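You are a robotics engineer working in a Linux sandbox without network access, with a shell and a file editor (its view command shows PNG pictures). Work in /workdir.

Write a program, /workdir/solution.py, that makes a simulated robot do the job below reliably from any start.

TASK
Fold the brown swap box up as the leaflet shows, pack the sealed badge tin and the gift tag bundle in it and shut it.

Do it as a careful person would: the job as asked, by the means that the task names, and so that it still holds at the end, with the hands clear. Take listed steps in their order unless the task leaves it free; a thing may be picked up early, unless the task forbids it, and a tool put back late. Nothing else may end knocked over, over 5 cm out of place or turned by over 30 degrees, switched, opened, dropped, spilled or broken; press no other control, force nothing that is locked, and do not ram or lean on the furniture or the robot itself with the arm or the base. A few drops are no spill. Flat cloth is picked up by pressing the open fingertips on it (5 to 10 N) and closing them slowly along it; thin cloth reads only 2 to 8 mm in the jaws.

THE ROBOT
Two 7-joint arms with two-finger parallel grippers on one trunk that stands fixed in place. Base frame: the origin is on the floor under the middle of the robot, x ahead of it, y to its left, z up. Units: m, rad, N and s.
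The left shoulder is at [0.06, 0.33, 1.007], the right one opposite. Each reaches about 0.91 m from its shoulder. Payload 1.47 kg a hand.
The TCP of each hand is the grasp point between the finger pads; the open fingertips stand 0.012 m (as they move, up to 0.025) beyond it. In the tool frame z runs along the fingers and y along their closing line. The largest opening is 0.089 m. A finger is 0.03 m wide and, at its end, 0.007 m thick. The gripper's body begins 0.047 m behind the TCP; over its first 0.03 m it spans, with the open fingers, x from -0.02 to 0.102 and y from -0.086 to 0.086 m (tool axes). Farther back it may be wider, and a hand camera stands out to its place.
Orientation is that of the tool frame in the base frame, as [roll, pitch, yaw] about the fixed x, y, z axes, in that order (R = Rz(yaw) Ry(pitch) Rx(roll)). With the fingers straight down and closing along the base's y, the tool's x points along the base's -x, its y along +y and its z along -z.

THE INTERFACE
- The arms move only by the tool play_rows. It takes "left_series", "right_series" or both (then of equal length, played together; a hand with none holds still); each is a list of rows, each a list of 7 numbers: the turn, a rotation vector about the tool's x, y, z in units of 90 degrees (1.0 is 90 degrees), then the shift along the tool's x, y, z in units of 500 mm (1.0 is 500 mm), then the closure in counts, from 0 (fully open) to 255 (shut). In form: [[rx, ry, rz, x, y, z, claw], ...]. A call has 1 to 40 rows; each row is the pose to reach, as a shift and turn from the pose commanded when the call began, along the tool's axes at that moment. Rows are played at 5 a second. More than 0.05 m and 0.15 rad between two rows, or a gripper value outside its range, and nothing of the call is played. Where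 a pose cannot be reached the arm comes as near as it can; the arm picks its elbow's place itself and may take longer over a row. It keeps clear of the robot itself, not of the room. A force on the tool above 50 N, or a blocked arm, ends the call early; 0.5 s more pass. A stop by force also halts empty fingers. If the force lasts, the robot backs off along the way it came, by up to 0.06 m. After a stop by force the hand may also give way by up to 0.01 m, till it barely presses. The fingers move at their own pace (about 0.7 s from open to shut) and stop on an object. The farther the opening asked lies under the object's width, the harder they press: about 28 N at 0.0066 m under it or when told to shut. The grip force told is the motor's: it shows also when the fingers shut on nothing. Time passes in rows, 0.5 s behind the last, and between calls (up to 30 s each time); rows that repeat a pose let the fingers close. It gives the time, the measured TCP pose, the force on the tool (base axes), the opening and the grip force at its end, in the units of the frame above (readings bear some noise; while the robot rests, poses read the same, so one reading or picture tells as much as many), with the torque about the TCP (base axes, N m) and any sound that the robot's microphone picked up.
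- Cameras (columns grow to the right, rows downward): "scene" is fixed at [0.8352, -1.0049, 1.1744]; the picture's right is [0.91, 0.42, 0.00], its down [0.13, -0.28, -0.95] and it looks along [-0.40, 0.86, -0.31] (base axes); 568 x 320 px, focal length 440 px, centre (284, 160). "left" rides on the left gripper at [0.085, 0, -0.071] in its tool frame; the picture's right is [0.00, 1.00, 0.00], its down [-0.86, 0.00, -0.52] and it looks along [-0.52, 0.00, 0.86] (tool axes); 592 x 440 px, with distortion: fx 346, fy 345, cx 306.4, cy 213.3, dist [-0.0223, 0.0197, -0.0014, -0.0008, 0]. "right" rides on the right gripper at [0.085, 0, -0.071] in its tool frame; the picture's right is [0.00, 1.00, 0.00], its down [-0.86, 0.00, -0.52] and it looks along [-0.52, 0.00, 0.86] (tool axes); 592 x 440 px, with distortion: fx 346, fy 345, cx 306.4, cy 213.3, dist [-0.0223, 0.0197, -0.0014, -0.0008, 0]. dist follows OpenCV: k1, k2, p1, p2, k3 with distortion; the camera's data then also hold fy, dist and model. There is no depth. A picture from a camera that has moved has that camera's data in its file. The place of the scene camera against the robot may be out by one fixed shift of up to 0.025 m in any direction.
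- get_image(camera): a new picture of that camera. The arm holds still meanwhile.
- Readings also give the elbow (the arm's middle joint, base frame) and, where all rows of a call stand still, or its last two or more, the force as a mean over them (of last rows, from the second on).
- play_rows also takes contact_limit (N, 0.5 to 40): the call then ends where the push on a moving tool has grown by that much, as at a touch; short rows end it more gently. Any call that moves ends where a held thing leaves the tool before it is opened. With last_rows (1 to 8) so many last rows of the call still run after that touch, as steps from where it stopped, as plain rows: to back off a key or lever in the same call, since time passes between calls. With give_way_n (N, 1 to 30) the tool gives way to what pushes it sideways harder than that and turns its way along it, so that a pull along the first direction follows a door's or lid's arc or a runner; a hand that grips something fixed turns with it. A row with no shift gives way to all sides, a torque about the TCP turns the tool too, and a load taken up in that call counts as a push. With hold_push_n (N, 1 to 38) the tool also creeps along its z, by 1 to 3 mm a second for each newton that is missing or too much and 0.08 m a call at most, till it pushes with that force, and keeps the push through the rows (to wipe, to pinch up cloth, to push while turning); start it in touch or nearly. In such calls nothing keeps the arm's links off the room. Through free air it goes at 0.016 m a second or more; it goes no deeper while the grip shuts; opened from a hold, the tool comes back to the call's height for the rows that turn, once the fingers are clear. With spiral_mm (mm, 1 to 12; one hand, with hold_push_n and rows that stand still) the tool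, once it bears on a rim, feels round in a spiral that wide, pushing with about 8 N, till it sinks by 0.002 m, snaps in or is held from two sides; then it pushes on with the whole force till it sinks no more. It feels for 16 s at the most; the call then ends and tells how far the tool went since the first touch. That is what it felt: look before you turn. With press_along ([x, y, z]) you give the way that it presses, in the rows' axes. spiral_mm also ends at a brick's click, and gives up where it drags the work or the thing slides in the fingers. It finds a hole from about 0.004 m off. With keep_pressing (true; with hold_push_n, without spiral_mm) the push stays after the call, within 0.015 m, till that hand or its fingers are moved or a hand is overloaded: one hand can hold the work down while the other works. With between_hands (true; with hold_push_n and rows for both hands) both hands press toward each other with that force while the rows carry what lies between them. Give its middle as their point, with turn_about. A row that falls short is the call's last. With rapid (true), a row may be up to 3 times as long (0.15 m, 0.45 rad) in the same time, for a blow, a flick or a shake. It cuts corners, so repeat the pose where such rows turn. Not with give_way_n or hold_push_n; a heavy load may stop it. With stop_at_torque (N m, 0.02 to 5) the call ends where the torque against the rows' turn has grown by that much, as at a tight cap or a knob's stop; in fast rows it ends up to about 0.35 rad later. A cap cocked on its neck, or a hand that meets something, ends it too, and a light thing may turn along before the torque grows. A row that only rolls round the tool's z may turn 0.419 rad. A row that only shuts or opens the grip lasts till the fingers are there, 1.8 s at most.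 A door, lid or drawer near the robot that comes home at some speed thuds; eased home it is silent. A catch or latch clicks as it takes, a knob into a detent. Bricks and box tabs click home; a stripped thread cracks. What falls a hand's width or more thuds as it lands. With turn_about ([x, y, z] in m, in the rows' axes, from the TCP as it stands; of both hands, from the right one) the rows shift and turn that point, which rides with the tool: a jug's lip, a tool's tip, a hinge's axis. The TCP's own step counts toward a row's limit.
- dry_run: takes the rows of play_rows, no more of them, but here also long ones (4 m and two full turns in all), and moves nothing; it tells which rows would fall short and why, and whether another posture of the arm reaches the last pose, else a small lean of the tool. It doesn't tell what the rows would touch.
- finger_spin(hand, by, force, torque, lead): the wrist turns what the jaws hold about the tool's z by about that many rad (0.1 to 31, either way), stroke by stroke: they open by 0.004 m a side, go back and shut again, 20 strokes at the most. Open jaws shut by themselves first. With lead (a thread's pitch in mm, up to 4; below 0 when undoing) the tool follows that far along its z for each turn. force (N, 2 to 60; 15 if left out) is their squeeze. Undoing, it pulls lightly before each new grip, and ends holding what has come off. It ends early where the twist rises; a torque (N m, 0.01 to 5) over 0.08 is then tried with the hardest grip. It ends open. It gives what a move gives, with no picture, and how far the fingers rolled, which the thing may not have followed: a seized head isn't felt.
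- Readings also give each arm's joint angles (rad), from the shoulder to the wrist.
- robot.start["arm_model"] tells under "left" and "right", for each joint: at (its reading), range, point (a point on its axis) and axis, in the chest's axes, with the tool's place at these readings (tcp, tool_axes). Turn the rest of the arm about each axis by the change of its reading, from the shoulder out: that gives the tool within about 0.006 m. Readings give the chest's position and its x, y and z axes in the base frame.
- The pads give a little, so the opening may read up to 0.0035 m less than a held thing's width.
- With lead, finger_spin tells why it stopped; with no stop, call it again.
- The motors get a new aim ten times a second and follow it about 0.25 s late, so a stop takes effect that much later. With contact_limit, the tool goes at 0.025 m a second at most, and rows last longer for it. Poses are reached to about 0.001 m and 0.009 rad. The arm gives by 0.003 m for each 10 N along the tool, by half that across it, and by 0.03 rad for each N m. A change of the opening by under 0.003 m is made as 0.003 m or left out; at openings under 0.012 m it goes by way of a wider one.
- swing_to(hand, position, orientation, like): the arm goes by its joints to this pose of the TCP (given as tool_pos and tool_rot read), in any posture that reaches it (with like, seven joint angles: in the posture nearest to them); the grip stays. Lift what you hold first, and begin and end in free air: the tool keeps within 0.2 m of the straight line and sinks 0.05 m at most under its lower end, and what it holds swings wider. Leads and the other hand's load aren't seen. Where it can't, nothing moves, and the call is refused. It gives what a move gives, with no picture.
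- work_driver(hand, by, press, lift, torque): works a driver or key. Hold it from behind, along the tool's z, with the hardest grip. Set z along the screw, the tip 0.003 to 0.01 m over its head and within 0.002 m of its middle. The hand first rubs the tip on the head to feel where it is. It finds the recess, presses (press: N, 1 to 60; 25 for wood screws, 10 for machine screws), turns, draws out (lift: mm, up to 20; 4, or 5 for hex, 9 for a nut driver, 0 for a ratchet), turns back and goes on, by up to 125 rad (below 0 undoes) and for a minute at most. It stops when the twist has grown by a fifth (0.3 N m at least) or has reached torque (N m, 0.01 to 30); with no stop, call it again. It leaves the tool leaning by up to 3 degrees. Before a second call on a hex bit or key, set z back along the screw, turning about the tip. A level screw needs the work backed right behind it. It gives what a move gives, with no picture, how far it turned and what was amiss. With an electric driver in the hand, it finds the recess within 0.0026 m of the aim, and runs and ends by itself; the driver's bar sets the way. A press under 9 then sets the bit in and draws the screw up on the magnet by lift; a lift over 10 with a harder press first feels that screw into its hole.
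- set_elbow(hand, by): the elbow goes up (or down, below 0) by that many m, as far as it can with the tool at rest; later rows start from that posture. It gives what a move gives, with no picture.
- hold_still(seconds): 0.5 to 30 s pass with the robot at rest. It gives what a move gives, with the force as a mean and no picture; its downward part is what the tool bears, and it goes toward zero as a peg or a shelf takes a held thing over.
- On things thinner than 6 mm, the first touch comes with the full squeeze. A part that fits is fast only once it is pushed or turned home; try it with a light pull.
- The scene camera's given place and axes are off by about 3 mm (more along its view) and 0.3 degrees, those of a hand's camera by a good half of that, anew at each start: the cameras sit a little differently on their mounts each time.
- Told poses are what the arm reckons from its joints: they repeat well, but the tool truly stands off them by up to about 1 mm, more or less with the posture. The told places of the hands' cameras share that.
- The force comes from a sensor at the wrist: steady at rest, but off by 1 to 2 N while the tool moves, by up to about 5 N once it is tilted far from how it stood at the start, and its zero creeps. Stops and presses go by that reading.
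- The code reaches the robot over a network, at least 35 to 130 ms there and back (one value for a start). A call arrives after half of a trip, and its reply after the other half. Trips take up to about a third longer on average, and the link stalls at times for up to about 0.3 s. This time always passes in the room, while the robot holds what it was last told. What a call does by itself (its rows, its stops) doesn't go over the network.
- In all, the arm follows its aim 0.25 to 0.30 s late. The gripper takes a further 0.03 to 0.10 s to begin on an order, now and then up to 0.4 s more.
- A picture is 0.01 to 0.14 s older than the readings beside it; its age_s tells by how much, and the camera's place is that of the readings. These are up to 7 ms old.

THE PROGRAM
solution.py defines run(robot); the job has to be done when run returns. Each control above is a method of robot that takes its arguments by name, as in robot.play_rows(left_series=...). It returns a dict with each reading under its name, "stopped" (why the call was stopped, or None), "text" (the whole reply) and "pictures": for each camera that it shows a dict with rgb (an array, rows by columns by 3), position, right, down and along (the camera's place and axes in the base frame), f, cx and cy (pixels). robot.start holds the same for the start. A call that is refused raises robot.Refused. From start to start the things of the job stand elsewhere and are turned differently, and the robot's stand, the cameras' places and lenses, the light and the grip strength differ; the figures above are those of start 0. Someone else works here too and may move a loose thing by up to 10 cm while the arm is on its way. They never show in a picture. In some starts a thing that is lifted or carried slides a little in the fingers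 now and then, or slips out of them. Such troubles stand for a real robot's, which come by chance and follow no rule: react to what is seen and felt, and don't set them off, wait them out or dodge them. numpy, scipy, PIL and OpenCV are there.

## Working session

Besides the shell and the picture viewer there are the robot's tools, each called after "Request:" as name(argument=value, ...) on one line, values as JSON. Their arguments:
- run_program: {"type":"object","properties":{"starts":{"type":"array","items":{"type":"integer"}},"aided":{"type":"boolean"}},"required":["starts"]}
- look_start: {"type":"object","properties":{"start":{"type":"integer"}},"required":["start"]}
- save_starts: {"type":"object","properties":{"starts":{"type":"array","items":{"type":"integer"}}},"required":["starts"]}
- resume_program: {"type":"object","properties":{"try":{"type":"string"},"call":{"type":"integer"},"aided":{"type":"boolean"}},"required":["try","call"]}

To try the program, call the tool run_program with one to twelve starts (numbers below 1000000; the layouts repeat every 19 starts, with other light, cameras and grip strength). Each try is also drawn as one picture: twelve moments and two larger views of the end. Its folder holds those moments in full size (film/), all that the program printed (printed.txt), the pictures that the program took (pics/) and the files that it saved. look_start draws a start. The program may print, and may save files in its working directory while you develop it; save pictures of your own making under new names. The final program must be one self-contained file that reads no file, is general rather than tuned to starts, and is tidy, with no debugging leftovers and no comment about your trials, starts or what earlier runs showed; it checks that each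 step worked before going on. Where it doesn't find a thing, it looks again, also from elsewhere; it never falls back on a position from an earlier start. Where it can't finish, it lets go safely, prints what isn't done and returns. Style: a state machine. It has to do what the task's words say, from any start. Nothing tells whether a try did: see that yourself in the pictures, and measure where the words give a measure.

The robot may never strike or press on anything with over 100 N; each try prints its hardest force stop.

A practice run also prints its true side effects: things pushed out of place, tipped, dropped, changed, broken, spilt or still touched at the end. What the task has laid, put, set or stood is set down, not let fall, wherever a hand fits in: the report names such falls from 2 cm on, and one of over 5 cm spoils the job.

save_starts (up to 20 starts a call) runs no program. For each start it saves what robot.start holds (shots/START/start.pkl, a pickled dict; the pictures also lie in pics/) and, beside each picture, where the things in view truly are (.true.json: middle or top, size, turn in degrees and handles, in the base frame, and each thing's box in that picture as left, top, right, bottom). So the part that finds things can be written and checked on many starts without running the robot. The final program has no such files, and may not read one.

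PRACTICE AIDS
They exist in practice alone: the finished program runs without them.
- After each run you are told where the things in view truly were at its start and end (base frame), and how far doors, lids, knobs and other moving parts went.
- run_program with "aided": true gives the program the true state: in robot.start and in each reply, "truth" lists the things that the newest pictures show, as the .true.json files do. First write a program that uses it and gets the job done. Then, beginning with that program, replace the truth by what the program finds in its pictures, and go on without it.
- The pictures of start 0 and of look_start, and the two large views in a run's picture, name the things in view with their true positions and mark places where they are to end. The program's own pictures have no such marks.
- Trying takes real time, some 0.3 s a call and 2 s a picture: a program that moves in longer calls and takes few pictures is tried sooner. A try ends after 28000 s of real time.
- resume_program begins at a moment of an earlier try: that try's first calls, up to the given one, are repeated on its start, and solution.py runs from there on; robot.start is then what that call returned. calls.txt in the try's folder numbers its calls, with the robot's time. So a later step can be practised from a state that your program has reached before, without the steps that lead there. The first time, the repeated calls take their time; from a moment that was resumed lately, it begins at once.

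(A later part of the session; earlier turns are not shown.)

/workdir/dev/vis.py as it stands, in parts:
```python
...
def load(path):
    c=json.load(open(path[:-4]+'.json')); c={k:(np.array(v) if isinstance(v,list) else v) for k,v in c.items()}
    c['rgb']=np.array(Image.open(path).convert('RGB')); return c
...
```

```bash
cd /workdir/dev; cat sk.py
```

```text
def sind(a): return np.sin(np.radians(a))
def cosd(a): return np.cos(np.radians(a))
def edge_lift(g,h,hinge,n,L,cam,H=13,top=48,w=0.06,ds=4.5,verbose=False):
    hinge=np.array(hinge,float)
    P=lambda s,z,phi=4.5: g.pose(hinge+n*s+Z*z,lean(n,phi),-n,w=w,finger=-1,cam=cam)
    sz=lambda: ((g.tip(h,n)-hinge)@n,g.tip(h,n)[2])
    g.approach(h,P(L+8,6)); g.go(h,*P(L+8,-5),step=0.002,contact_limit=5)
    g.push(h,[g.cmd[h]]*3,4,-Z); z0=sz()[1]
    g.go(h,*P(L+2,z0))
    g.push(h,[g.cmd[h]]*4,H,g.B@unit(-n-0.1*Z))
    g.push(h,[g.cmd[h]]*4,H,g.B@unit(-n)); g.st('push',h,n)
    s0,z0=sz(); th=0
    while th<top:
        p,R=g.cmd[h]; t=th+np.degrees(ds/L)/2; tang=-n*sind(t)+Z*cosd(t); ax=-n*cosd(t)-Z*sind(t)
        g.push(h,[(p+g.B@tang*ds/1000*(j+1)/3,R) for j in range(3)],H,g.B@ax)
        s,z=sz(); th=np.degrees(np.arcsin(np.clip((z-z0)/L,-1,1)))
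        if verbose: g.st(f'lift {th:.0f} hinge {s-L*cosd(th):.1f}',h,n)
        if -g.force(h)@(g.B@ax)<H/2: print('slipped'); break
    g.st(f'top {th:.0f} hinge {s-L*cosd(th):.1f}',h,n)
    g.go(h,g.cmd[h][0]+g.B@(n*(L*(1-cosd(th))+20)+Z*8)/1000); g.sync(h); g.st('off',h,n)
def sweep(g,h,hinge,n,L,cam,phi0=25,th0=12,top=133,w=0.06,below=7,verbose=False):
    hinge=np.array(hinge,float)
    P=lambda s,z,phi: g.pose(hinge+n*s+Z*z,lean(n,phi),-n,w=w,finger=-1,cam=cam)
    def at(th):
        phi=np.interp(th,[45,90],[phi0,3]); b=np.interp(th,[th0,30,60],[below-2,below,below+2])
        a=min(b,b)  # contact this far up the pad
        if th+phi<90:
            s=L*cosd(th)+1.5*sind(th)-a*sind(phi); z=1.5+L*sind(th)-1.5*cosd(th)-a*cosd(phi)
        else:
            r=L-a; s=r*cosd(th)+1.5*sind(th); z=1.5+r*sind(th)-1.5*cosd(th)
        return P(s,max(z,3+6*sind(phi)),phi)
    p,R,c=at(th0)
    g.go(h,p+g.B@n*0.008+Z*0.02,R,c); g.play({h:[(p+g.B@n*0.008,R,c),(p,R,c)]},step=0.01)
    ths=list(np.linspace(th0,top,25)[1:])
    if verbose:
        for k in range(0,24,4): g.play({h:[at(t) for t in ths[k:k+4]]}); g.st(f'sweep {ths[k+3]:.0f}',h,n)
    else: g.play({h:[at(t) for t in ths]}); g.st('swept',h,n)
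    g.play({h:[at(t) for t in (top+10,top+20,top+20)]}); g.st('over',h,n)
    g.play({h:[at(t) for t in (135,125,115,105,95,85,75,65)]}); p=g.cmd[h][0]
    g.go(h,p+g.B@n*0.005+Z*0.03); g.st('released',h,n)
def tang(g,name):
    return {t['name']:t for t in g.last['truth']}['brown swap box '+name]['now']
def fold_ear(g,h,sx,sy,ths,yaxis,cam,top=140,r=32,verbose=True,z=-Z):
    H=np.array([sx*76.5,sy*73.2,1.5]); u=np.array([sx*cosd(ths),0,sind(ths)]); m=np.array([-sx*sind(ths),0,cosd(ths)])
    Rb=frame(z,yaxis)
    def at(e):
        d=sy*Y*cosd(e)+m*sind(e); o=sy*Y*sind(e)-m*cosd(e)
        c=H+u*34+d*r; oh=unit(o*[1,1,0])
        off=1.5+16*abs(oh@Rb[:,0])+12.5*abs(oh@Rb[:,1])
        return g.pose(c+oh*off+Rb[:,2]*14,z,yaxis,cam=cam)
    g.approach(h,at(-20),up=0.06)
    es=np.linspace(-20,top,25)[1:]
    for k in range(0,24,4 if verbose else 24):
        g.play({h:[at(e) for e in es[k:k+(4 if verbose else 24)]]}); g.st(f'ear {es[min(k+3,23)]:.0f}',h)
    g.play({h:[at(e) for e in (120,100,80,65)]}); g.go(h,g.cmd[h][0]+Z*0.05); g.st('released',h)
E2=lambda a: np.array([cosd(a),sind(a)])
def front_up(g,h,cam=X):
    n=-Y; hinge=n*76.5
    edge_lift(g,h,n*121,n,45,cam,H=14,top=55,ds=4.5)
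    g.locate(None)
    def P(s,z,phi,w=0.03,f=-1): return g.pose(hinge+n*s+Z*z,lean(n,phi),-n,w=w,finger=f,cam=cam)
    def Q(al,roll): return np.array([0,1.5])+43.1*E2(al)+6.9*E2(al+np.interp(roll,[0,60],[0,10]))
    def on(al,roll,r,w):
        t=al+roll; q=Q(al,roll)+r*E2(t)+1.5*E2(t-90)
        return P(q[0],q[1],90-t,w)
    g.go(h,*P(100,26,30)); g.play({h:[P(100,6,30),P(80,6,30),P(72,12,28),on(5,58,19,0.03)]},step=0.008)
    g.play({h:[on(5,58,19,w) for w in (0.02,0.01,0.003)]}); g.grip(h,255); g.st('grip',h,n)
    def ong(al,roll): p,R,c=on(al,roll,19,0.003); return p,R,255
    g.play({h:[ong(3,t) for t in np.linspace(65,130,10)]}); g.st('pre',h,n)
    g.play({h:[ong(t,133-t*1.3) for t in np.linspace(10,75,10)]}); g.st('fw',h,n)
    g.play({h:[ong(t,55) for t in (60,50,40)]})
    p,R=g.cmd[h]; g.grip(h,counts(0.05)); g.go(h,p-R[:,2]*0.05,R,0); g.st('away',h,n)
def lift_off(g,h,d=0.08):
    g.sync(h); p,R=g.cmd[h]; g.go(h,p+Z*0.04); g.sync(h); g.go(h,g.cmd[h][0]+Z*(d-0.04))
def press_ears(g,h,n=15):
    P=lambda z,w: g.pose((0,80,z),-Z,X,w=w,cam=Y)
    g.approach(h,P(58,0.085),up=0.05); g.st('over ears',h)
    for z,w in ((48,0.085),(44,0.08),(40,0.072),(36,0.066)):
        g.go(h,*P(z,w),step=0.004); g.st(f'ears {z}',h)
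    press(g,h,n); g.st('pressed',h)
def straddle(g,h,cam=X):
    n=-Y; hinge=n*76.5
    def P(s,z,phi,w=0.03,f=1): return g.pose(hinge+n*s+Z*z,lean(n,phi),-n,w=w,finger=f,cam=cam)
    def Q(al,roll): return np.array([0,1.5])+43.1*E2(al)+6.9*E2(al+np.interp(roll,[0,60,140,180],[0,5,25,80]))
    def on(al,roll,r,w=None):
        t=al+roll; q=Q(al,roll)+r*E2(t)+1.5*E2(t-90); s=q[0]+6*np.clip((190-t)/20,0,1)
        return P(s,q[1],0,min(0.08,max((4-s)/1000,0.008)) if w is None else w)
    g.go(h,*P(68,105,0,0.08)); g.go(h,*P(68,60,0,0.08)); g.st('start',h,-n)
    for al,ro,w in [(42,55,.08),(55,60,.08),(68,70,.08),(80,88,.07),(86,105,.05),(88,120,None),(90,135,None),(90,150,None),(90,165,None)]:
        g.go(h,*on(al,ro,30 if ro<110 else 27,w),step=0.005); g.st(f'at {al} {ro}',h,-n)
    g.go(h,*P(-8,20,0,0.0095),step=0.005); g.st('pinch',h,-n); print(g.last[h+'_width'])
    g.grip(h,255); g.st('shut',h,-n); print(g.last[h+'_width'])
def front_up2(g,h,cam=X):
    n=-Y; hinge=n*76.5
    def P(s,z,phi,w=0.03,f=-1): return g.pose(hinge+n*s+Z*z,lean(n,phi),-n,w=w,finger=f,cam=cam)
    def Q(al,roll): return np.array([0,1.5])+43.1*E2(al)+6.9*E2(al+np.interp(roll,[0,60,150,170],[0,10,12,30]))
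    def on(al,roll,r,w,phi=None):
        t=al+roll; q=Q(al,roll)+r*E2(t)+1.5*E2(t-90)
        return P(q[0],q[1],90-t if phi is None else phi,w)
    g.go(h,*P(100,26,30)); g.play({h:[P(100,6,30),P(80,6,30),P(72,12,28),on(5,58,19,0.03)]},step=0.008)
    g.play({h:[on(5,58,19,w) for w in (0.02,0.01,0.003)]}); g.grip(h,255); g.st('grip',h,n)
    def ong(al,roll): p,R,c=on(al,roll,19,0.003); return p,R,255
    g.play({h:[ong(3,t) for t in np.linspace(65,112,7)]}); g.st('pre',h,n)
    g.play({h:[on(3,112,19,w) for w in (0.015,0.03,0.04,0.04)]}); g.st('open',h,n)
    g.play({h:[on(0,t,r,0.04,phi) for t,r,phi in ((118,22,-15),(128,25,-8),(140,25,0),(152,25,4),(165,25,5),(175,25,5))]}); g.st('flat',h,n)
    g.play({h:[on(0,t,r,0.04,phi) for t,r,phi in ((160,25,5),(140,25,5),(120,25,5),(100,25,3),(80,25,0),(78,19,0),(88,19,2))]}); g.st('back',h,n)
    g.play({h:[on(0,88,19,w) for w in (0.02,0.01,0.003)]}); g.grip(h,255); g.st('grip',h,n)
    g.play({h:[ong(t,88-t*0.55) for t in np.linspace(8,70,8)]}); g.st('fw',h,n)
    g.play({h:[ong(t,60) for t in (60,55)]})
    lift_off(g,'left'); g.locate(); press_ears(g,'left'); g.pic('left')
    g.play({h:[ong(t,72) for t in (45,33)]})
    p,R=g.cmd[h]; g.grip(h,counts(0.05)); g.go(h,p-R[:,2]*0.05,R,0); g.st('away',h,n)
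def straddle2(g,h,cam=X):
    n=-Y; hinge=n*76.5
    def P(s,z,phi,w=0.03,f=-1): return g.pose(hinge+n*s+Z*z,lean(n,phi),-n,w=w,finger=f,cam=cam)
    def O(al,phi,w,r=34): q=np.array([0,1.5])+r*E2(al)+1.5*E2(al-90); return P(q[0],q[1],phi,w)
    g.go(h,*P(85,70,42,0.075)); g.play({h:[P(70,12,42,0.075),P(60,7,42,0.075),P(36,7,42,0.075)]},step=0.01); g.st('under',h,n)
    g.play({h:[O(a,phi,0.075) for a,phi in ((30,42),(45,45),(60,48),(75,52),(90,55))]},step=0.006); g.st('up',h,n)
    for phi,w,z in ((52,.045,35),(42,.039,35),(32,.035,35),(20,.032,35),(8,.029,35),(0,.024,31),(0,.017,26),(0,.012,22)):
        g.go(h,*P(1.5,z,phi,w),step=0.005); g.st(f'roll {phi} {w}',h,n)
    g.go(h,*P(1.5,20,0,0.009),step=0.005); g.st('pinch',h,n); print(g.last[h+'_width'])
    g.grip(h,255); g.st('shut',h,n); print(g.last[h+'_width'])
def Qh(al,wt): return np.array([0,1.5])+43.1*E2(al)+6.9*E2(al+wt)
def front_up4(g,h,cam=X):
    n=-Y; hinge=n*76.5
    def P(s,z,phi,w=0.03,f=-1): return g.pose(hinge+n*s+Z*z,lean(n,phi),-n,w=w,finger=f,cam=cam)
    def on(al,roll,r,w,phi=None):
        t=al+roll; q=Qh(al,np.interp(roll,[0,60,150],[0,10,12]))+r*E2(t)+1.5*E2(t-90)
        return P(q[0],q[1],90-t if phi is None else phi,w)
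    g.go(h,*P(100,26,30)); g.play({h:[P(100,6,30),P(80,6,30),P(72,12,28),on(5,58,19,0.03)]},step=0.008)
    g.play({h:[on(5,58,19,w) for w in (0.02,0.01,0.003)]}); g.grip(h,255); g.st('grip',h,n)
    def ong(al,roll): p,R,c=on(al,roll,19,0.003); return p,R,255
    g.play({h:[ong(3,t) for t in np.linspace(65,105,5)]}); g.st('pre',h,n)
    g.play({h:[ong(t,105-t) for t in np.linspace(10,92,9)]}); g.st('fw',h,n)
    g.play({h:[ong(t,100-t) for t in (80,65,50)]}); g.st('return',h,n)
    p,R=g.cmd[h]; g.grip(h,counts(0.05)); g.go(h,p-R[:,2]*0.05,R,0); g.st('away',h,n)
def roll3(g,h,cam=X,r=27):
    n=-Y; hinge=n*76.5
    def P(q,phi,w,f=1): return g.pose(hinge+n*q[0]+Z*q[1],lean(n,phi),-n,w=w,finger=f,cam=cam)
    def at(al,t,wt=8,zo=33):
        c=Qh(al,wt)+r*E2(t)+1.5*E2(t-90)
        if t<165:
            phi=48; k=np.clip((180-phi-t)/15,0,1)
            return P(c-6*k*E2(180-phi),phi,0.04)
        v=np.array([1.5,zo])-c
        return P(c,np.degrees(np.arctan2(-v[1],v[0])),np.linalg.norm(v)/1000)
    p,R,c=at(30,60); g.go(h,p+Z*0.04,R,c); g.go(h,p,R,c); g.st('start',h,-n)
    for al,t in ((50,85),(70,108),(90,130),(92,145),(92,160),(92,175),(92,190),(92,205),(92,220)):
        g.go(h,*at(al,t),step=0.005); g.st(f'at {al} {t}',h,-n)
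    for w,z in ((.022,30),(.017,26),(.013,23),(0.010,21)):
        g.go(h,*P((1.5,z),0,w,-1),step=0.005); g.st(f'pinch {w}',h,n); print(g.last[h+'_width'])
    g.grip(h,255); g.st('shut',h,n); print(g.last[h+'_width'])
def front_up5(g,h,cam=X):
    n=-Y; hinge=n*76.5
    def P(s,z,phi,w=0.03,f=-1): return g.pose(hinge+n*s+Z*z,lean(n,phi),-n,w=w,finger=f,cam=cam)
    def on(al,roll,r,w,phi=None):
        t=al+roll; q=Qh(al,np.interp(roll,[0,60,150],[0,10,12]))+r*E2(t)+1.5*E2(t-90)
        return P(q[0],q[1],90-t if phi is None else phi,w)
    g.go(h,*P(100,26,30)); g.play({h:[P(100,6,30),P(80,6,30),P(72,12,28),on(5,58,19,0.03)]},step=0.008)
    g.play({h:[on(5,58,19,w) for w in (0.02,0.01,0.003)]}); g.grip(h,255); g.st('grip',h,n)
    def ong(al,roll): p,R,c=on(al,roll,19,0.003); return p,R,255
    g.play({h:[ong(t,np.interp(t,[5,45,92],[58,50,15])) for t in np.linspace(10,92,9)]}); g.st('fw',h,n)
    g.play({h:[ong(t,r) for t,r in ((80,20),(65,25),(50,30))]}); g.st('return',h,n)
    p,R=g.cmd[h]; g.grip(h,counts(0.05)); g.go(h,p-R[:,2]*0.05,R,0); g.st('away',h,n)
def apex(g,h,cam=X,r=9):
    n=-Y; hinge=n*76.5
    def at(al,wt,t,phi,over=0):
        q=Qh(al,wt)+r*E2(t)+1.5*E2(t-90)-6*E2(180-phi)+over*E2(270-phi)
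        return g.pose(hinge+n*q[0]+Z*q[1],lean(n,phi),-n,cam=cam)
    p,R,c=at(25,0,55,50); g.go(h,p+Z*0.05+g.B@n*0.02,R,c); g.go(h,p,R,c); g.st('start',h)
    g.play({h:[at(*a) for a in ((45,0,75,50),(60,0,92,48),(75,2,110,45),(90,4,128,40))]},step=0.005); g.st('fw',h)
    for a in ((92,8,150,30,1),(92,20,155,25,3),(92,40,160,20,4),(92,60,170,10,4),(92,80,180,0,4),(92,90,180,0,6)):
        g.go(h,*at(*a),step=0.002); g.st(f'at {a}',h)
    g.play({h:[at(*a) for a in ((90,50,160,20,-2),(80,40,140,30,-4),(60,35,120,35,-6),(40,35,100,40,-15))]}); g.st('off',h)
def roll4(g,h,cam=X,r=27):
    n=-Y; hinge=n*76.5
    def P(q,phi,w,f=1): return g.pose(hinge+n*q[0]+Z*q[1],lean(n,phi),-n,w=w,finger=f,cam=cam)
    def at(al,t):
        zo=np.interp(t,[175,220],[31,26])
        wt=np.interp(t-al,[40,70,90,130],[24,50,75,115])
        c=Qh(al,wt)+r*E2(t)+1.5*E2(t-90)
        if t<165:
            phi=45; k=np.clip((180-phi-t)/15,0,1)
            return P(c-6*k*E2(180-phi),phi,0.042)
        v=np.array([2,zo])-c
        return P(c,np.degrees(np.arctan2(-v[1],v[0])),np.linalg.norm(v)/1000)
    p,R,c=at(35,80); g.go(h,p+Z*0.04,R,c); g.go(h,p,R,c); g.st('start',h,-n)
    for al,t in ((55,105),(72,125),(88,145),(91,160),(91,175),(91,190),(91,205),(91,220)):
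        g.go(h,*at(al,t),step=0.005); g.st(f'at {al} {t}',h,-n)
    for w,z in ((.022,19),(.017,14),(.013,10),(0.010,7)):
        g.go(h,*P((1.5,z),0,w,-1),step=0.005); g.st(f'pinch {w}',h,n); print(g.last[h+'_width'])
    g.grip(h,255); g.st('shut',h,n); print(g.last[h+'_width'])
def roll5(g,h,x,cam=X,r=27):
    n=-Y; hinge=n*76.5+X*x
    def P(q,phi,w,f=1): return g.pose(hinge+n*q[0]+Z*q[1],lean(n,phi),-n,w=w,finger=f,cam=cam)
    def at(al,t):
        zo=np.interp(t,[175,220],[31,29])
        wt=np.interp(t-al,[40,70,90,130],[24,45,55,62])
        c=Qh(al,wt)+r*E2(t)+1.5*E2(t-90)
        if t<165:
            phi=45; k=np.clip((180-phi-t)/15,0,1)
            return P(c-6*k*E2(180-phi),phi,0.042)
        v=np.array([2,zo])-c
        return P(c,np.degrees(np.arctan2(-v[1],v[0])),np.linalg.norm(v)/1000)
    p,R,c=at(35,80); g.go(h,p+Z*0.04,R,c); g.go(h,p,R,c)
    g.play({h:[at(*a) for a in ((55,105),(72,125),(88,145),(91,160),(91,175),(91,190),(91,205),(91,220))]},step=0.005); g.st('rolled',h,n)
    for w,z in ((.02,25),(.0135,22),(.0102,21)):
        for k in range(3):
            if not g.go(h,*P((1.5,z),0,w,-1),step=0.005)['stopped']: break
    g.st('pinch',h,n); print(g.last[h+'_width'])
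def lidframe(b,l=0):
    a=b+l
    return np.array([0,76.5+43.1*cosd(b),1.5+43.1*sind(b)]),np.array([0,cosd(a),sind(a)]),np.array([0,-sind(a),cosd(a)])
def hold_front(g,h,x=0):
    P=lambda z,w: g.pose((x,-73,z),-Z,Y,w=w,cam=X)
    g.approach(h,P(60,0.04),up=0.04); g.go(h,*P(16,0.04)); g.go(h,*P(14,0.009)); g.grip(h,255); g.st('front',h); print(g.last[h+'_width'])
def raise_lid(g,f,k):
    p,R=g.cmd[f]; piv=g.W((0,-78,0))
    def T(a): M=rot(g.ex,a); return piv+M@(p-piv),M@R,255
    P=lambda x,b,back: g.pose(np.array([x,76.5,1.5])+lidframe(b)[1]*145-lidframe(b)[2]*back,lean(-X,45),Y,cam=Z)
    g.play({f:[T(4),T(8),T(12)]}); g.st('tilt',f)
    g.approach(k,P(-135,12,12),up=0.05); g.go(k,*P(-92,12,16)); g.st('under',k)
    g.play({f:[T(8),T(4),T(0),T(0)],k:[P(-92,b,16) for b in (17,21,25,28)]}); g.st('flat',k)
    g.play({k:[P(-92,b,np.interp(b,[30,90],[16,8])) for b in (40,55,70,85,95,100)]}); g.st('up',k); g.pic('scene')
    g.play({k:[P(-92,b,16) for b in (85,70,55,40,30)]}); g.go(k,*P(-140,30,16)); g.st('off',k)
def slide_box(g,f,xy,yaw):
    p,R=g.cmd[f]; B=rot(Z,yaw); o=np.array([*xy,TZ]); M=B@g.B.T
    g.go(f,o+M@(p-g.o),M@R,step=0.015); g.o,g.B=o,B; g.ex,g.ey=B[:,0],B[:,1]; g.st('slid',f)
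def wing_twist(g,k,sx,top=105,b=68):
    def P(b,th,u,w,tool=None):
        o,U,N=lidframe(b); D=sx*X*cosd(th)+N*sind(th); _,Ut,Nt=lidframe(b if tool is None else tool); M=-sx*X*sind(th)+Nt*cosd(th)
        p,R,c=g.pose(o+sx*72*X+U*u+D*29,-Ut,M,w=w,cam=sx*D)
        return p,R,(255 if w<=0.003 else c)
    g.approach(k,P(44,0,160,0.08,60),up=0.03); g.go(k,*P(44,0,108,0.08,60)); g.st('on',k)
    g.play({k:[P(55,0,106,0.04,63),P(b,0,106,0.012),P(b,0,106,0.003)]}); g.grip(k,255); g.st('grip',k); print(g.last[k+'_width'])
    for t in (50,top):
        g.play({k:[P(b,a,106,0.003) for a in np.linspace(t-45,t,6)]}); g.st(f'twist {t}',k)
    g.play({k:[P(b,a,106,0.003) for a in (90,75,60)]+[P(55,54,106,0.003),P(45,54,106,0.003)]}); g.go(k,*P(45,54,106,0.03)); g.go(k,*P(45,54,165,0.03)); g.st('off',k)
def wing_squeeze(g,k,sx,b=68):
    def P(b,rear,front,u=112,tool=None):
        o,U,N=lidframe(b); v=np.array(front,float)-rear; w=np.linalg.norm(v); v/=w; side=np.array([v[1],-v[0]]); c=(np.array(rear)+front)/2+15*side
        _,Ut,Nt=lidframe(b if tool is None else tool)
        p,R,cl=g.pose(o+sx*X*c[0]+N*c[1]+U*u,-Ut,sx*X*v[0]+Nt*v[1],w=w/1000,cam=X+N*0.01)
        return p,R,cl
    F=lambda th,r=25: np.array([72,0])+r*E2(th)+1.5*E2(th-90)
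    g.play({k:[P(44,(50,-22),(112,22),165,60),P(44,(50,-22),(112,22),112,60)]}); g.st('on',k)
    g.play({k:[P(55,(52,-1.5),(108,14),112,63),P(b,(52,-1.5),F(35,27))]}); g.st('ready',k)
    for th in (65,90,115,140,165):
        f=F(th); g.go(k,*P(b,(min(52,f[0]),-1.5),f),step=0.005); g.st(f'sq {th}',k)
    p,R,c=P(b,(48,-1.5),(48,1.5)); g.go(k,p,R,255); g.grip(k,255); g.st('shut',k); print(g.last[k+'_width'])
    g.play({k:[P(b,(52,-1.5),(52,25)),P(b,(52,-1.5),(52,50)),P(55,(52,-8),(52,55)),P(44,(52,-15),(52,55),112,55),P(44,(52,-15),(52,55),190,55)]}); g.st('off',k)
def sq_pose(g,b,l,which,sr,th,r,u=100,gap=0,back=0,cam=None,lean_=20,w=None):
    o,U,N=lidframe(b,l)
    if which: n=which*X; H=o+n*72+U*u; a0=-U*cosd(lean_)-n*sind(lean_)
    else: n=U; H=o+U*143; a0=-U
    D=n*cosd(th)+N*sind(th); O=n*sind(th)-N*cosd(th)
    Pr=H+n*sr-1.5*N; Pf=H+r*D+(1.5+gap)*O
    c=Pf-Pr; ww=np.linalg.norm(c); c/=ww; a=unit(a0-c*(c@a0)); e=np.cross(c,a); e*=np.sign(e@n) if which else 0
    return g.pose((Pr+Pf)/2+16*e-a*back,a,c,w=(ww/1000 if w is None else w),cam=cam(e,N))
def lid_tip2(g,b,l,u,phi,gap=0,x=0):
    o,U,N=lidframe(b,l)
    z=lean(Y,phi); side=np.cross(X,z); side*=-np.sign(side[1])
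    k=np.clip((side@N)/0.25,-1,1)
    return g.pose(o+U*u-N*(1.5+gap)+X*x-side*6*k,z,side,cam=X)
```

```bash
cd /workdir/dev; for e in 18 24 28 29 30 32 33 34 37 38 43; do echo "#### e$e"; cat e$e.py; done; cat mk.sh vis.py show.py lay.py; python3 lay.py
```

```text
#### e18
def run(robot):
    g=Lab(robot); g.locate()
    g.park('right')
    g.hold('left',g.pose((0,35,3),lean(Y,42),Y,cam=X),28)
    h='right'
    for n in (-X,X):
        g.locate(None)
        edge_lift(g,h,n*76.5-Y*15,n,43.5,-Y)
        g.locate(None)
        sweep(g,h,n*76.5-Y*15,n,43.5,-Y,phi0=25 if n[0]<0 else 15,top=138)
    g.locate(None)
    fold_ear(g,h,1,-1,70,X,-Y,top=155,verbose=False)
    fold_ear(g,h,-1,-1,70,X,-Y,top=155,verbose=False)
    lift_off(g,'left'); g.park('left'); g.locate()
    g.hold('right',g.pose((0,-20,3),lean(-Y,35),Y,cam=X),8); g.locate(None)
    fold_ear(g,'left',-1,1,68,X,Y,top=160,r=29,verbose=False)
    fold_ear(g,'left',1,1,68,X,Y,top=160,r=29,verbose=False,z=lean(-X,10))
    g.park('left'); lift_off(g,'right'); g.park('right'); g.locate()
    g.hold('left',g.pose((0,30,3),lean(Y,35),Y,cam=X),28); g.locate(None); g.st('hold','left')
    front_up(g,'right')
    lift_off(g,'left'); g.pic('scene')
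#### e24
def run(robot):
    g=Lab(robot); g.locate()
    front_up5(g,'right')
    g.go('right',g.cmd['right'][0]+g.B@np.array([0,-0.06,0.03]))
    lift_off(g,'left'); g.locate(); press_ears(g,'left',20); g.pic('left')
    g.locate(None)
    apex(g,'right')
    g.pic('scene')
#### e28
def apex2(g,h,x,cam=X,r=8):
    n=-Y; hinge=n*76.5+X*x
    def at(al,wt,t,phi,over=0,r=r):
        q=Qh(al,wt)+r*E2(t)+1.5*E2(t-90)-6*E2(180-phi)+over*E2(270-phi)
        return g.pose(hinge+n*q[0]+Z*q[1],lean(n,phi),-n,cam=cam)
    p,R,c=at(25,0,55,50); g.go(h,p+Z*0.05+g.B@n*0.02,R,c); g.go(h,p,R,c)
    g.play({h:[at(*a) for a in ((45,0,75,50),(60,0,92,48),(75,2,110,45),(90,4,128,40))]},step=0.005); g.st('fw',h)
    for a in ((92,8,150,30,2),(92,20,155,20,5,7),(92,40,165,15,8,5),(92,60,175,10,10,4)):
        g.go(h,*at(*a),step=0.002); g.st(f'at {a}',h)
def tuck(g,h,x,cam):
    n=-Y; hinge=n*76.5+X*x
    def at(t,phi,r=29,over=0):
        q=Qh(90,85)+r*E2(t)+(1.5-over)*E2(t-90)
        return g.pose(hinge+n*q[0]+Z*q[1],lean(Y,phi),X,cam=cam)
    g.go(h,*at(150,30,over=-10)); g.st('over',h)
    for a in ((175,30),(195,35),(215,40),(230,45),(245,50),(255,50),(265,50),(270,50,29,3),(270,50,29,8)):
        g.go(h,*at(*a),step=0.003); g.st(f'tuck {a}',h); print('    F',np.round(g.B.T@g.force('right'),1))
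    g.go(h,*at(230,50)); g.st('back',h)
def run(robot):
    g=Lab(robot); g.claw['left']=counts(0.066); g.locate('left')
    apex2(g,'right',40)
    lift_off(g,'left',0.1); g.pic('scene'); g.st('K off','right')
    g.sync('right'); press(g,'right',18); g.st('pressed','right')
    g.locate(None)
    p,R=g.cmd['left']; g.go('left',p,R,255)
    g.go('left',*g.pose((-35,20,110),lean(Y,30),X,cam=Y))
    tuck(g,'left',-35,Y)
    g.pic('scene'); g.pic('right')
    lift_off(g,'right'); g.st('end','right')
#### e29
def run(robot):
    g=Lab(robot); g.claw['left']=counts(0.066); g.locate('left')
    roll5(g,'right',46)
    h='left'
    lift_off(g,h,0.1); g.locate('scene'); g.st('K off','right')
    P=lambda z,y=-73: g.pose((-52,y,z+15*sind(30)),lean(-X,30),Y,cam=-X)
    g.go(h,*P(90,0)); g.go(h,*P(70)); g.go(h,*P(52)); g.st('over',h)
    g.go(h,*P(44),step=0.003); press(g,h,20); g.st('press',h)
    g.grip('right',255); g.st('shut','right'); print(g.last['text'][:300])
    g.grip('right',counts(0.03)); g.st('open','right'); print(g.last['text'][:300])
    g.pic('scene'); g.pic('right')
    lift_off(g,h); g.st('up',h)
    lift_off(g,'right'); g.st('end','right'); g.pic('right')
#### e30
def run(robot):
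    g=Lab(robot); g.locate('scene')
    g.park('left')
    h='right'
    P=lambda z,x=0: g.pose((x,-73,z),-Z,X,cam=Y)
    g.approach(h,P(54),up=0.04)
    for z in (48,45,42,39,36,33,30,36,42,50,60):
        g.go(h,*P(z),step=0.003); g.st(f'{z}',h)
        if z==33: print(g.last.keys()); print([l for l in g.last['text'].split('\n') if not l.startswith(('left_','right_','chest'))])
    g.go(h,*P(140)); g.pic(h)
#### e32
def run(robot):
    g=Lab(robot); g.locate('scene'); f,k='right','left'
    hold_front(g,f)
    p,R=g.cmd[f]; piv=g.W((0,-78,0))
    def T(a): M=rot(g.ex,a); return piv+M@(p-piv),M@R,255
    P=lambda x,b,back,r=36: g.pose(np.array([x,76.5,1.5])+lidframe(b)[1]*r-lidframe(b)[2]*back,lean(-X,50),Y,cam=Z)
    g.play({f:[T(4),T(8),T(12)]}); g.st('tilt',f)
    P=lambda x,b,back,r=100: g.pose(np.array([x,76.5,1.5])+lidframe(b)[1]*r-lidframe(b)[2]*back,lean(-X,45),Y,cam=Z)
    g.approach(k,P(-135,18,12),up=0.05); g.go(k,*P(-92,18,16)); g.st('under',k)
    g.play({f:[T(8),T(4),T(0),T(0)],k:[P(-92,b,16) for b in (19,21,23,25)]}); g.st('flat',k)
    for b in (30,35,40,45,50,60,70,80,90):
        g.go(k,*P(-92,b,np.interp(b,[30,90],[16,8]))); g.st(f'b {b}',k)
    g.pic('scene'); g.pic('left'); g.pic('right')
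#### e33
def wing_twist2(g,k,sx,top=110,b=68,r=30,u=108,rest=44):
    def P(b,th,u,w,tool=None):
        o,U,N=lidframe(b); D=sx*X*cosd(th)+N*sind(th); _,Ut,Nt=lidframe(b if tool is None else tool); M=-sx*X*sind(th)+Nt*cosd(th)
        Dt=sx*X*cosd(th)+Nt*sind(th)
        R=g.B@frame(-Ut,M); 
        if R[:,0]@(g.B@Dt)<0: R=R@np.diag([-1.,-1,1])
        p=g.W(o+sx*72*X+U*u+D*r)-R[:,2]*tip_len(w)
        return p,R,(255 if w<=0.003 else counts(w))
    g.approach(k,P(rest,0,170,0.08,60),up=0.03); g.go(k,*P(rest,0,u,0.08,60)); g.st('on',k)
    g.play({k:[P(55,0,u,0.04,63),P(b,0,u,0.012),P(b,0,u,0.003)]}); g.grip(k,255); g.st('grip',k); print(g.last[k+'_width'])
    g.play({k:[P(b,a,u,0.003) for a in np.linspace(10,top,11)]}); g.st(f'twist',k)
    g.play({k:[P(b,a,u,0.003) for a in (90,75,60)]+[P(55,top/2,u,0.003),P(rest,top/2,u,0.003)]}); g.go(k,*P(rest,top/2,u,0.03)); g.go(k,*P(rest,top/2,200,0.03)); g.st('off',k)
def run(robot):
    g=Lab(robot); g.locate('scene'); f,k='right','left'; g.claw[f]=255
    P=lambda x,b,back,r=100: g.pose(np.array([x,76.5,1.5])+lidframe(b)[1]*r-lidframe(b)[2]*back,lean(-X,45),Y,cam=Z)
    for b in (100,108):
        g.go(k,*P(-92,b,8)); g.st(f'b {b}',k)
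    g.play({k:[P(-92,b,16) for b in (85,70,55,40,30)]}); g.go(k,*P(-140,30,16)); g.st('off',k)
    slide_box(g,'right',(0.52,0.0),-8); g.pic('scene'); g.locate(None)
    wing_twist2(g,k,-1); g.pic('left')
    wing_twist2(g,k,1); g.pic('scene')
#### e34
def wing_twist2(g,k,sx,top=110,b=68,r=30,u=108,rest=44,flip=1):
    def P(b,th,u,w,tool=None):
        o,U,N=lidframe(b); D=sx*X*cosd(th)+N*sind(th); _,Ut,Nt=lidframe(b if tool is None else tool); M=-sx*X*sind(th)+Nt*cosd(th)
        Dt=sx*X*cosd(th)+Nt*sind(th)
        R=g.B@frame(-Ut,M); 
        if flip*R[:,0]@(g.B@Dt)<0: R=R@np.diag([-1.,-1,1])
        p=g.W(o+sx*72*X+U*u+D*r)-R[:,2]*tip_len(w)
        return p,R,(255 if w<=0.003 else counts(w))
    g.approach(k,P(rest,0,170,0.08,60),up=0.03); g.go(k,*P(rest,0,u,0.08,60)); g.st('on',k)
    g.play({k:[P(55,0,u,0.04,63),P(b,0,u,0.012),P(b,0,u,0.003)]}); g.grip(k,255); g.st('grip',k); print(g.last[k+'_width'])
    g.play({k:[P(b,a,u,0.003) for a in np.linspace(10,top,11)]}); g.st(f'twist',k)
    g.play({k:[P(b,a,u,0.003) for a in (90,75,60)]+[P(55,top/2,u,0.003),P(rest,top/2,u,0.003)]}); g.go(k,*P(rest,top/2,u,0.03)); g.go(k,*P(rest,top/2,200,0.03)); g.st('off',k)
def flap_twist(g,k,top=135,tilt=45):
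    def P(b,l,th,w,back=0):
        o,U,N=lidframe(b,l); D=U*cosd(th)+N*sind(th); M=N*cosd(th)-U*sind(th)
        a=X*sind(tilt)-D*cosd(tilt)
        R=g.B@frame(a,M)
        if R[:,0]@(g.B@D)<0: R=R@np.diag([-1.,-1,1])
        p=g.W(o+U*143+D*25-42*X-a*back)-R[:,2]*tip_len(w)
        return p,R,(255 if w<=0.003 else counts(w))
    path=[P(38,7,0,0.07,60),P(38,7,0,0.07)]+[P(38,2,a,0.003) for a in np.linspace(0,top,10)]
    q=None
    for p,R,c in path: q,e=g.arm[k].ik(p,R,None if q is None else q[0]); print(np.round(q[0],2),np.round(e,4))
    g.approach(k,path[0],up=0.02); g.go(k,*path[1]); g.st('on',k)
    g.go(k,*P(38,5,0,0.003)); g.grip(k,255); g.st('grip',k); print(g.last[k+'_width'])
    g.play({k:path[2:]}); g.st('twist',k); g.pic('scene')
    g.play({k:[P(38,5,a,0.003) for a in np.linspace(top,top/2,5)]}); g.go(k,*P(38,5,top/2,0.03)); g.go(k,*P(38,5,top/2,0.03,60)); g.st('off',k)
def run(robot):
    g=Lab(robot); g.locate('scene'); f,k='right','left'; g.claw[f]=255
    wing_twist2(g,k,-1,flip=-1,top=122); g.pic('scene')
    flap_twist(g,k); g.pic('scene')
#### e37
def sq_pose(g,b,l,which,sr,th,r,u=100,gap=0,back=0,cam=None,lean_=20,w=None):
    o,U,N=lidframe(b,l)
    if which: n=which*X; H=o+n*72+U*u; a0=-U*cosd(lean_)-n*sind(lean_)
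    else: n=U; H=o+U*143; a0=-U
    D=n*cosd(th)+N*sind(th); O=n*sind(th)-N*cosd(th)
    Pr=H+n*sr-1.5*N; Pf=H+r*D+(1.5+gap)*O
    c=Pf-Pr; ww=np.linalg.norm(c); c/=ww; a=unit(a0-c*(c@a0)); e=np.cross(c,a); e*=np.sign(e@n) if which else 0
    return g.pose((Pr+Pf)/2+16*e-a*back,a,c,w=(ww/1000 if w is None else w),cam=cam(e,N))
def wing_sq(g,k,sx,cam):
    P=lambda b,l,sr,th,r=28,**kw: sq_pose(g,b,l,sx,sr,th,r,cam=cam,**kw)
    g.approach(k,P(30,4,-12,55,28,gap=14,back=75),up=0.02)
    g.go(k,*P(30,4,-12,55,28,gap=14)); g.st('in',k)
    g.go(k,*P(48,10,-12,55,28,gap=14)); g.st('caught',k)
    for sr,th in ((-14,58),(-20,75),(-27,95),(-28,115),(-28,135),(-28,155),(-28,170)):
        g.go(k,*P(48,10,sr,th),step=0.005); g.st(f'sq {th}',k)
    p,R,c=P(48,10,-28,179,w=0.006); g.go(k,p,R,255); g.grip(k,255); g.st('shut',k); print(g.last[k+'_width'])
    g.play({k:[P(48,10,-28,t,gap=2) for t in (165,140,115,90)]+[P(48,10,-28,80,gap=8),P(32,4,-28,80,gap=10),P(32,4,-28,80,gap=10,back=80)]}); g.st('off',k)
def run(robot):
    g=Lab(robot); g.locate('scene'); f,k='right','left'; g.claw[f]=255
    wing_sq(g,k,-1,lambda e,N:-e); g.pic('scene')
    wing_sq(g,k,1,lambda e,N:e); g.pic('scene')
#### e38
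def flap_twist2(g,k,top=100):
    def P(b,l,th,w,back=0):
        o,U,N=lidframe(b,l); D=U*cosd(th)+N*sind(th); M=N*cosd(th)-U*sind(th)
        p,R,c=g.pose(o+U*143+D*(15+back),-D,M,w=w,cam=X)
        return p,R,(255 if w<=0.003 else c)
    g.approach(k,P(38,8,0,0.08,50),up=0.02); g.go(k,*P(38,8,0,0.08)); g.st('on',k)
    g.go(k,*P(38,8,0,0.003)); g.grip(k,255); g.st('grip',k); print(g.last[k+'_width'])
    g.play({k:[P(38-13*t,8-8*t,top*t,0.003) for t in np.linspace(0.1,1,10)]}); g.st('twist',k); g.pic('scene')
    g.play({k:[P(25+13*t,8*t,top*(1-t/2),0.003) for t in np.linspace(0.2,1,5)]}); g.go(k,*P(38,8,top/2,0.03)); g.go(k,*P(38,8,top/2,0.03,40)); g.st('off',k)
def flap_sq(g,k):
    P=lambda b,l,sr,th,r=28,**kw: sq_pose(g,b,l,0,sr,th,r,cam=lambda e,N:X,**kw)
    g.approach(k,P(40,8,-10,50,gap=14,back=50),up=0.02); g.st('back',k)
    g.go(k,*P(40,8,-10,50,gap=14)); g.st('in',k)
def run(robot):
    g=Lab(robot); g.locate('scene'); f,k='right','left'; g.claw[f]=255
    flap_twist2(g,k); g.pic('scene'); g.pic('left')
#### e43
HIDE|={'LS','RS','LFE','RFE','FW','WT','IW','LBE','RBE'}
def run(robot):
    g=Lab(robot); g.locate('scene'); f,k='right','left'; g.claw[f]=255
    g.grip(f,counts(0.035)); lift_off(g,f,0.07); g.locate(None)
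    z=lean(-Y,45); y=np.cross(X,z); y*=np.sign(y[1])
    g.hold(f,g.pose(np.array([0,-73,46.5])+6*y,z,y,cam=X),10); g.st('F hold',f)
    T=lambda *a,**kw: lid_tip2(g,*a,**kw)
    g.approach(k,T(26,9,135,58,gap=14),up=0.06)
    g.play({k:[T(26,9,135,58),T(38,10,128,55),T(55,14,120,55),T(74,16,105,55),T(85,20,80,55),T(90,30,55,52)]}); g.st('up',k); g.pic('scene')
    for b,l,u,phi in ((90,45,50,48),(90,58,50,44),(90,68,50,40)):
        g.go(k,*T(b,l,u,phi),step=0.005); g.st(f'{b} {l}',k)
    g.pic('right')
    g.sync(f); g.go(f,g.cmd[f][0]+Z*0.02-g.ey*0.005); g.sync(f); g.go(f,g.cmd[f][0]-g.ey*0.05); g.st('F off',k)
    zb=lean(-Y,10); side=np.cross(X,zb); side*=np.sign(side[1])
    Bl=lambda y,z: g.pose(np.array([0,y,z])-16*side,zb,X,cam=-Y)
    g.go(f,*Bl(-110,62)); g.st('blade',f); g.pic('scene')
    for y,zz in ((-88,61),(-80,57),(-72,55),(-66,54),(-61,54)):
        g.go(f,*Bl(y,zz),step=0.004); g.st(f'blade {y}',f); print('   K',np.round(g.B.T@g.force(k),1))
    g.pic('right'); g.pic('scene')
    for l in (73,77,81,85):
        g.go(k,*T(90,l,50,38),step=0.003); g.st(f'{l}',k)
    g.go(f,*Bl(-100,60)); g.st('F away',k); g.pic('right')
    for l in (90,95,100):
        g.go(k,*T(90,l,50,35),step=0.003); g.st(f'{l}',k)
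    g.go(k,*T(90,90,50,35,gap=8),step=0.003); g.st('up',k)
    g.go(k,*T(90,90,50,35,gap=80)); g.st('up',k); g.pic('right')
    g.last=robot.hold_still(seconds=20); g.st('later',k)
#!/bin/bash
cd /workdir/dev; cat base.py kin.py lab.py sk.py "$@" > ../solution.py
import numpy as np, cv2, json
from PIL import Image
def load(path):
    c=json.load(open(path[:-4]+'.json')); c={k:(np.array(v) if isinstance(v,list) else v) for k,v in c.items()}
    c['rgb']=np.array(Image.open(path).convert('RGB')); return c
def project(c,P):
    d=np.asarray(P,float)-c['position']; z=d@c['along']; x=d@c['right']/z; y=d@c['down']/z
    if 'dist' in c:
        k1,k2,p1,p2,k3=c['dist']; r2=x*x+y*y; s=1+r2*(k1+r2*(k2+r2*k3))
        x,y=x*s+2*p1*x*y+p2*(r2+2*x*x),y*s+p1*(r2+2*y*y)+2*p2*x*y
    uv=np.stack([c['cx']+c['f']*x,c['cy']+c.get('fy',c['f'])*y],-1)
    uv[z<=0.01]=-1e4
    return uv
def ortho(c,o,yaw,x0,x1,y0,y1,res,z):
    xs=np.arange(x0,x1,res); ys=np.arange(y1,y0,-res); X,Y=np.meshgrid(xs,ys)
    a=np.radians(yaw); P=np.stack([o[0]+X*np.cos(a)-Y*np.sin(a),o[1]+X*np.sin(a)+Y*np.cos(a),np.full_like(X,z)],-1)
    uv=project(c,P).astype(np.float32)
    return cv2.remap(c['rgb'],uv[...,0],uv[...,1],cv2.INTER_CUBIC)
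import sys,glob
from PIL import Image
import numpy as np
# usage: show.py run [cam] [first] [n] [cols] [scale]
def grid(files,cols=3,scale=1.0,crop=None,gain=1.0,out='/workdir/pics/s.png'):
    from PIL import ImageDraw
    ims=[]
    for f in files:
        m=Image.open(f).convert('RGB')
        if crop: m=m.crop(crop)
        if gain!=1: m=Image.fromarray((255*(np.array(m)/255.)**(1/gain)).astype(np.uint8))
        m=m.resize((int(m.width*scale),int(m.height*scale)),Image.LANCZOS)
        ImageDraw.Draw(m).text((3,3),f.split('/')[-1][:-4],fill=(255,255,0)); ims.append(m)
    w=max(m.width for m in ims);h=max(m.height for m in ims); cols=min(cols,len(ims))
    M=Image.new('RGB',(w*cols,h*((len(ims)+cols-1)//cols)))
    for k,m in enumerate(ims): M.paste(m,((k%cols)*w,(k//cols)*h))
    M.save(out)
if __name__=='__main__':
    import argparse
    a=argparse.ArgumentParser(); a.add_argument('run'); a.add_argument('-c',default=''); a.add_argument('-s',default=':'); a.add_argument('-n',type=int,default=3); a.add_argument('-z',type=float,default=1); a.add_argument('-k',default=None); a.add_argument('-g',type=float,default=1.0); a.add_argument('-f',action='store_true'); a.add_argument('-i',default=None)
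    a=a.parse_args()
    d=sorted(glob.glob(f'/workdir/runs/{a.run}*'))[-1]
    fs=sorted(glob.glob(d+('/film/*.png' if a.f else f'/pics/*{a.c}.png')))
    if a.i: fs=[f for i in a.i.split(',') for f in fs if int(f.split('/')[-1].split('_')[0])==int(i)]
    else: fs=fs[slice(*[int(x) if x else None for x in a.s.split(':')])]
    print([f.split('/')[-1] for f in fs])
    grid(fs,a.n,a.z,tuple(map(int,a.k.split(','))) if a.k else None,a.g)
import json,glob,numpy as np,cv2,pickle
def things(k):
    T={}
    for f in sorted(glob.glob(f'/workdir/shots/{k}/pics/*.true.json')):
        L=json.load(open(f)); L=L if isinstance(L,list) else L['things']
        for t in L: T[t['name']]=t
    return T
if __name__=='__main__':
  for k in range(19):
    T=things(k)
    print(k,*[f"{n[:9]} {T[n]['centre'][0]:.3f} {T[n]['centre'][1]:.3f} {T[n].get('yaw')} |" for n in T if 'swap box ' not in n and 'centre' in T[n]])
0 brown swa 0.550 -0.074 -10.0 | sealed ba 0.772 -0.238 100.0 | gift tag  0.590 0.212 131.0 | tape meas 0.354 -0.099 -30.0 |
1 brown swa 0.546 0.045 -35.0 | sealed ba 0.757 -0.054 149.0 | gift tag  0.573 0.302 -123.0 | tape meas 0.319 0.007 -30.0 |
2 brown swa 0.600 0.011 -30.0 | sealed ba 0.878 -0.065 90.0 | gift tag  0.476 0.161 -24.0 | tape meas 0.389 0.007 -30.0 |
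3 brown swa 0.555 0.085 -27.0 | sealed ba 0.729 -0.003 113.0 | gift tag  0.500 0.278 62.0 | tape meas 0.354 0.042 -30.0 |
4 brown swa 0.500 -0.249 116.0 | sealed ba 0.474 -0.531 149.0 | gift tag  0.523 -0.057 17.0 | felt pen 0.535 -0.668 -90.0 | tape meas 0.280 -0.121 -75.0 |
5 brown swa 0.606 0.158 -22.0 | sealed ba 0.838 -0.064 157.0 | gift tag  0.639 0.344 30.0 | tape meas 0.389 0.077 -30.0 |
6 brown swa 0.553 -0.165 -148.0 | sealed ba 0.821 -0.133 -95.0 | gift tag  0.563 0.134 98.0 | tape meas 0.354 -0.099 -30.0 | box leafl 0.809 0.230 -38.0 |
7 brown swa 0.599 -0.119 -32.0 | sealed ba 0.828 -0.063 -57.0 | gift tag  0.621 0.287 -26.0 | tape meas 0.319 0.007 -30.0 |
8 brown swa 0.525 0.100 -39.0 | sealed ba 0.788 -0.113 87.0 | gift tag  0.622 0.253 -51.0 | tape meas 0.319 0.007 -30.0 |
9 brown swa 0.412 -0.348 -119.0 | sealed ba 0.675 -0.509 61.0 | gift tag  0.469 -0.156 -70.0 | felt pen 0.596 -0.626 -90.0 | black cad 0.565 -0.647 -90.0 |
10 brown swa 0.553 0.015 -22.0 | sealed ba 0.817 0.031 -119.0 | gift tag  0.451 0.208 -78.0 | tape meas 0.319 0.007 -30.0 |
11 brown swa 0.553 -0.003 -34.0 | sealed ba 0.750 -0.041 -16.0 | gift tag  0.578 0.240 163.0 | tape meas 0.319 0.007 -30.0 |
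12 brown swa 0.512 0.020 -29.0 | sealed ba 0.753 0.079 176.0 | gift tag  0.495 0.319 -7.0 | tape meas 0.319 0.077 -30.0 |
13 brown swa 0.641 0.015 176.0 | sealed ba 0.695 0.259 95.0 | gift tag  0.509 0.197 151.0 | tape meas 0.389 0.007 -30.0 |
14 brown swa 0.633 0.000 178.0 | sealed ba 0.812 -0.084 93.0 | gift tag  0.508 0.161 152.0 | tape meas 0.354 -0.099 -30.0 |
15 brown swa 0.533 -0.060 -35.0 | sealed ba 0.760 -0.134 -151.0 | gift tag  0.398 0.138 -39.0 | tape meas 0.319 0.007 -30.0 |
16 brown swa 0.438 -0.284 -169.0 | sealed ba 0.686 -0.620 162.0 | gift tag  0.619 -0.182 -92.0 | felt pen 0.544 -0.716 -91.0 | tape meas 0.280 -0.221 -75.0 |
17 brown swa 0.581 0.003 -32.0 | sealed ba 0.861 0.020 -51.0 | gift tag  0.425 0.154 -167.0 | tape meas 0.319 0.077 -30.0 | felt pen 0.886 -0.129 -44.0 |
18 brown swa 0.536 0.009 -31.0 | sealed ba 0.719 -0.080 -81.0 | gift tag  0.432 0.191 62.0 | tape meas 0.319 0.007 -30.0 |
```

View /workdir/start0/pics/000_scene.png

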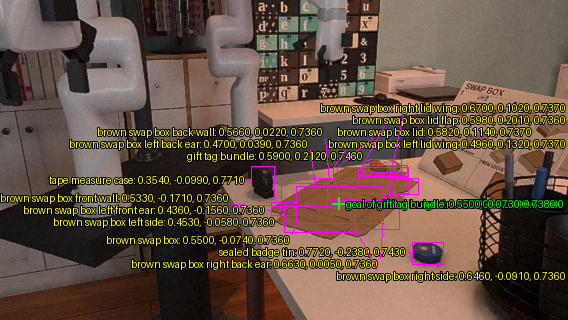

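```bash
cd /workdir/dev; ls ../shots/0 ../shots/0/pics; python3 - <<'E'
import pickle,sys
sys.path.insert(0,'.')
from PIL import Image, ImageDraw
import numpy as np
ims=[]
for k in range(19):
    st=pickle.load(open(f'/workdir/shots/{k}/start.pkl','rb'))
    m=Image.fromarray(st['pictures']['scene']['rgb']); ImageDraw.Draw(m).text((3,3),str(k),fill=(255,255,0)); ims.append(m)
    c=st['pictures']['scene']; print(k,np.round(c['position'],2),np.round(c['along'],2),round(c['f']),c['rgb'].shape,np.round(st['left_tool_pos'],2),np.round(st['right_tool_pos'],2),np.round(st['chest position'],3))
w=max(m.width for m in ims);h=max(m.height for m in ims)
M=Image.new('RGB',(w*4,h*5))
for k,m in enumerate(ims): M.paste(m,((k%4)*w,(k//4)*h))
M=M.resize((int(M.width*0.85),int(M.height*0.85)),Image.LANCZOS)
M.save('/workdir/pics/s.png')
E
```

```text
../shots/0:
pics
start.pkl

../shots/0/pics:
000_left.json
000_left.png
000_left.true.json
000_right.json
000_right.png
000_right.true.json
000_scene.json
000_scene.png
000_scene.true.json
0 [ 0.84 -1.    1.17] [-0.4   0.86 -0.31] 440 (320, 568, 3) [0.44 0.14 1.  ] [ 0.33 -0.63  1.08] [-0.    -0.     1.007]
1 [ 1.3  -1.17  1.5 ] [-0.44  0.8  -0.4 ] 440 (320, 568, 3) [0.42 0.2  1.08] [ 0.44 -0.15  1.04] [-0.    -0.     1.007]
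2 [ 0.76 -0.75  1.04] [-0.15  0.97 -0.2 ] 440 (320, 568, 3) [0.41 0.21 1.07] [ 0.44 -0.14  1.05] [-0.    -0.     1.007]
3 [-0.14  0.12  1.16] [ 0.92 -0.05 -0.38] 440 (320, 568, 3) [0.46 0.27 1.03] [ 0.44 -0.13  1.02] [-0.    -0.     1.007]
4 [-0.12 -1.17  1.3 ] [ 0.51  0.76 -0.4 ] 440 (320, 568, 3) [ 0.46 -0.03  1.01] [ 0.33 -0.46  1.  ] [-0.     0.     1.007]
5 [ 0.85 -0.86  1.31] [-0.36  0.83 -0.42] 440 (320, 568, 3) [0.44 0.33 1.  ] [ 0.41 -0.53  1.07] [-0.     0.     1.007]
6 [-0.14  0.14  1.06] [ 0.92 -0.3  -0.23] 440 (320, 568, 3) [0.45 0.1  1.04] [ 0.38 -0.27  1.09] [0.    0.    1.007]
7 [ 0.55 -0.81  1.17] [ 0.07  0.92 -0.39] 433 (320, 568, 3) [0.45 0.67 1.02] [ 0.44 -0.16  1.02] [-0.     0.     1.007]
8 [0.03 0.77 1.06] [ 0.63 -0.75 -0.2 ] 440 (320, 568, 3) [0.44 0.33 1.04] [ 0.49 -0.62  1.01] [0.    0.    1.007]
9 [0.27 0.45 1.18] [ 0.27 -0.89 -0.36] 440 (320, 568, 3) [ 0.39 -0.05  1.07] [ 0.38 -0.47  0.98] [0.    0.    1.007]
10 [ 0.75 -1.01  1.24] [-0.13  0.94 -0.33] 440 (320, 568, 3) [0.46 0.26 0.97] [ 0.49 -0.11  1.03] [0.    0.    1.007]
11 [ 0.65 -0.71  1.13] [-0.08  0.94 -0.33] 440 (320, 568, 3) [0.41 0.2  1.03] [ 0.44 -0.13  0.99] [0.    0.    1.007]
12 [-0.59  0.18  1.19] [ 0.96 -0.04 -0.27] 440 (320, 568, 3) [0.44 0.3  1.  ] [ 0.45 -0.12  1.05] [ 0.    -0.     1.007]
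13 [ 0.87 -1.04  1.28] [-0.2   0.9  -0.38] 440 (320, 568, 3) [0.43 0.34 1.  ] [ 0.44 -0.14  1.01] [0.    0.    1.007]
14 [0.13 0.51 1.23] [ 0.59 -0.66 -0.47] 433 (320, 568, 3) [0.43 0.17 1.03] [ 0.55 -0.21  0.99] [-0.    -0.     1.007]
15 [ 1.02 -0.98  1.37] [-0.35  0.83 -0.43] 440 (320, 568, 3) [0.42 0.19 1.02] [ 0.4  -0.23  1.06] [0.    0.    1.007]
16 [ 0.16 -1.09  1.16] [ 0.4   0.85 -0.35] 440 (320, 568, 3) [ 0.46 -0.05  0.98] [ 0.34 -0.52  1.02] [-0.    -0.     1.007]
17 [-0.14  0.28  1.25] [ 0.87 -0.21 -0.45] 440 (320, 568, 3) [0.41 0.22 1.07] [ 0.58 -0.26  1.  ] [-0.    -0.     1.007]
18 [ 0.75 -0.67  1.18] [-0.22  0.89 -0.4 ] 440 (320, 568, 3) [0.43 0.16 1.06] [ 0.44 -0.13  1.01] [-0.     0.     1.007]
```

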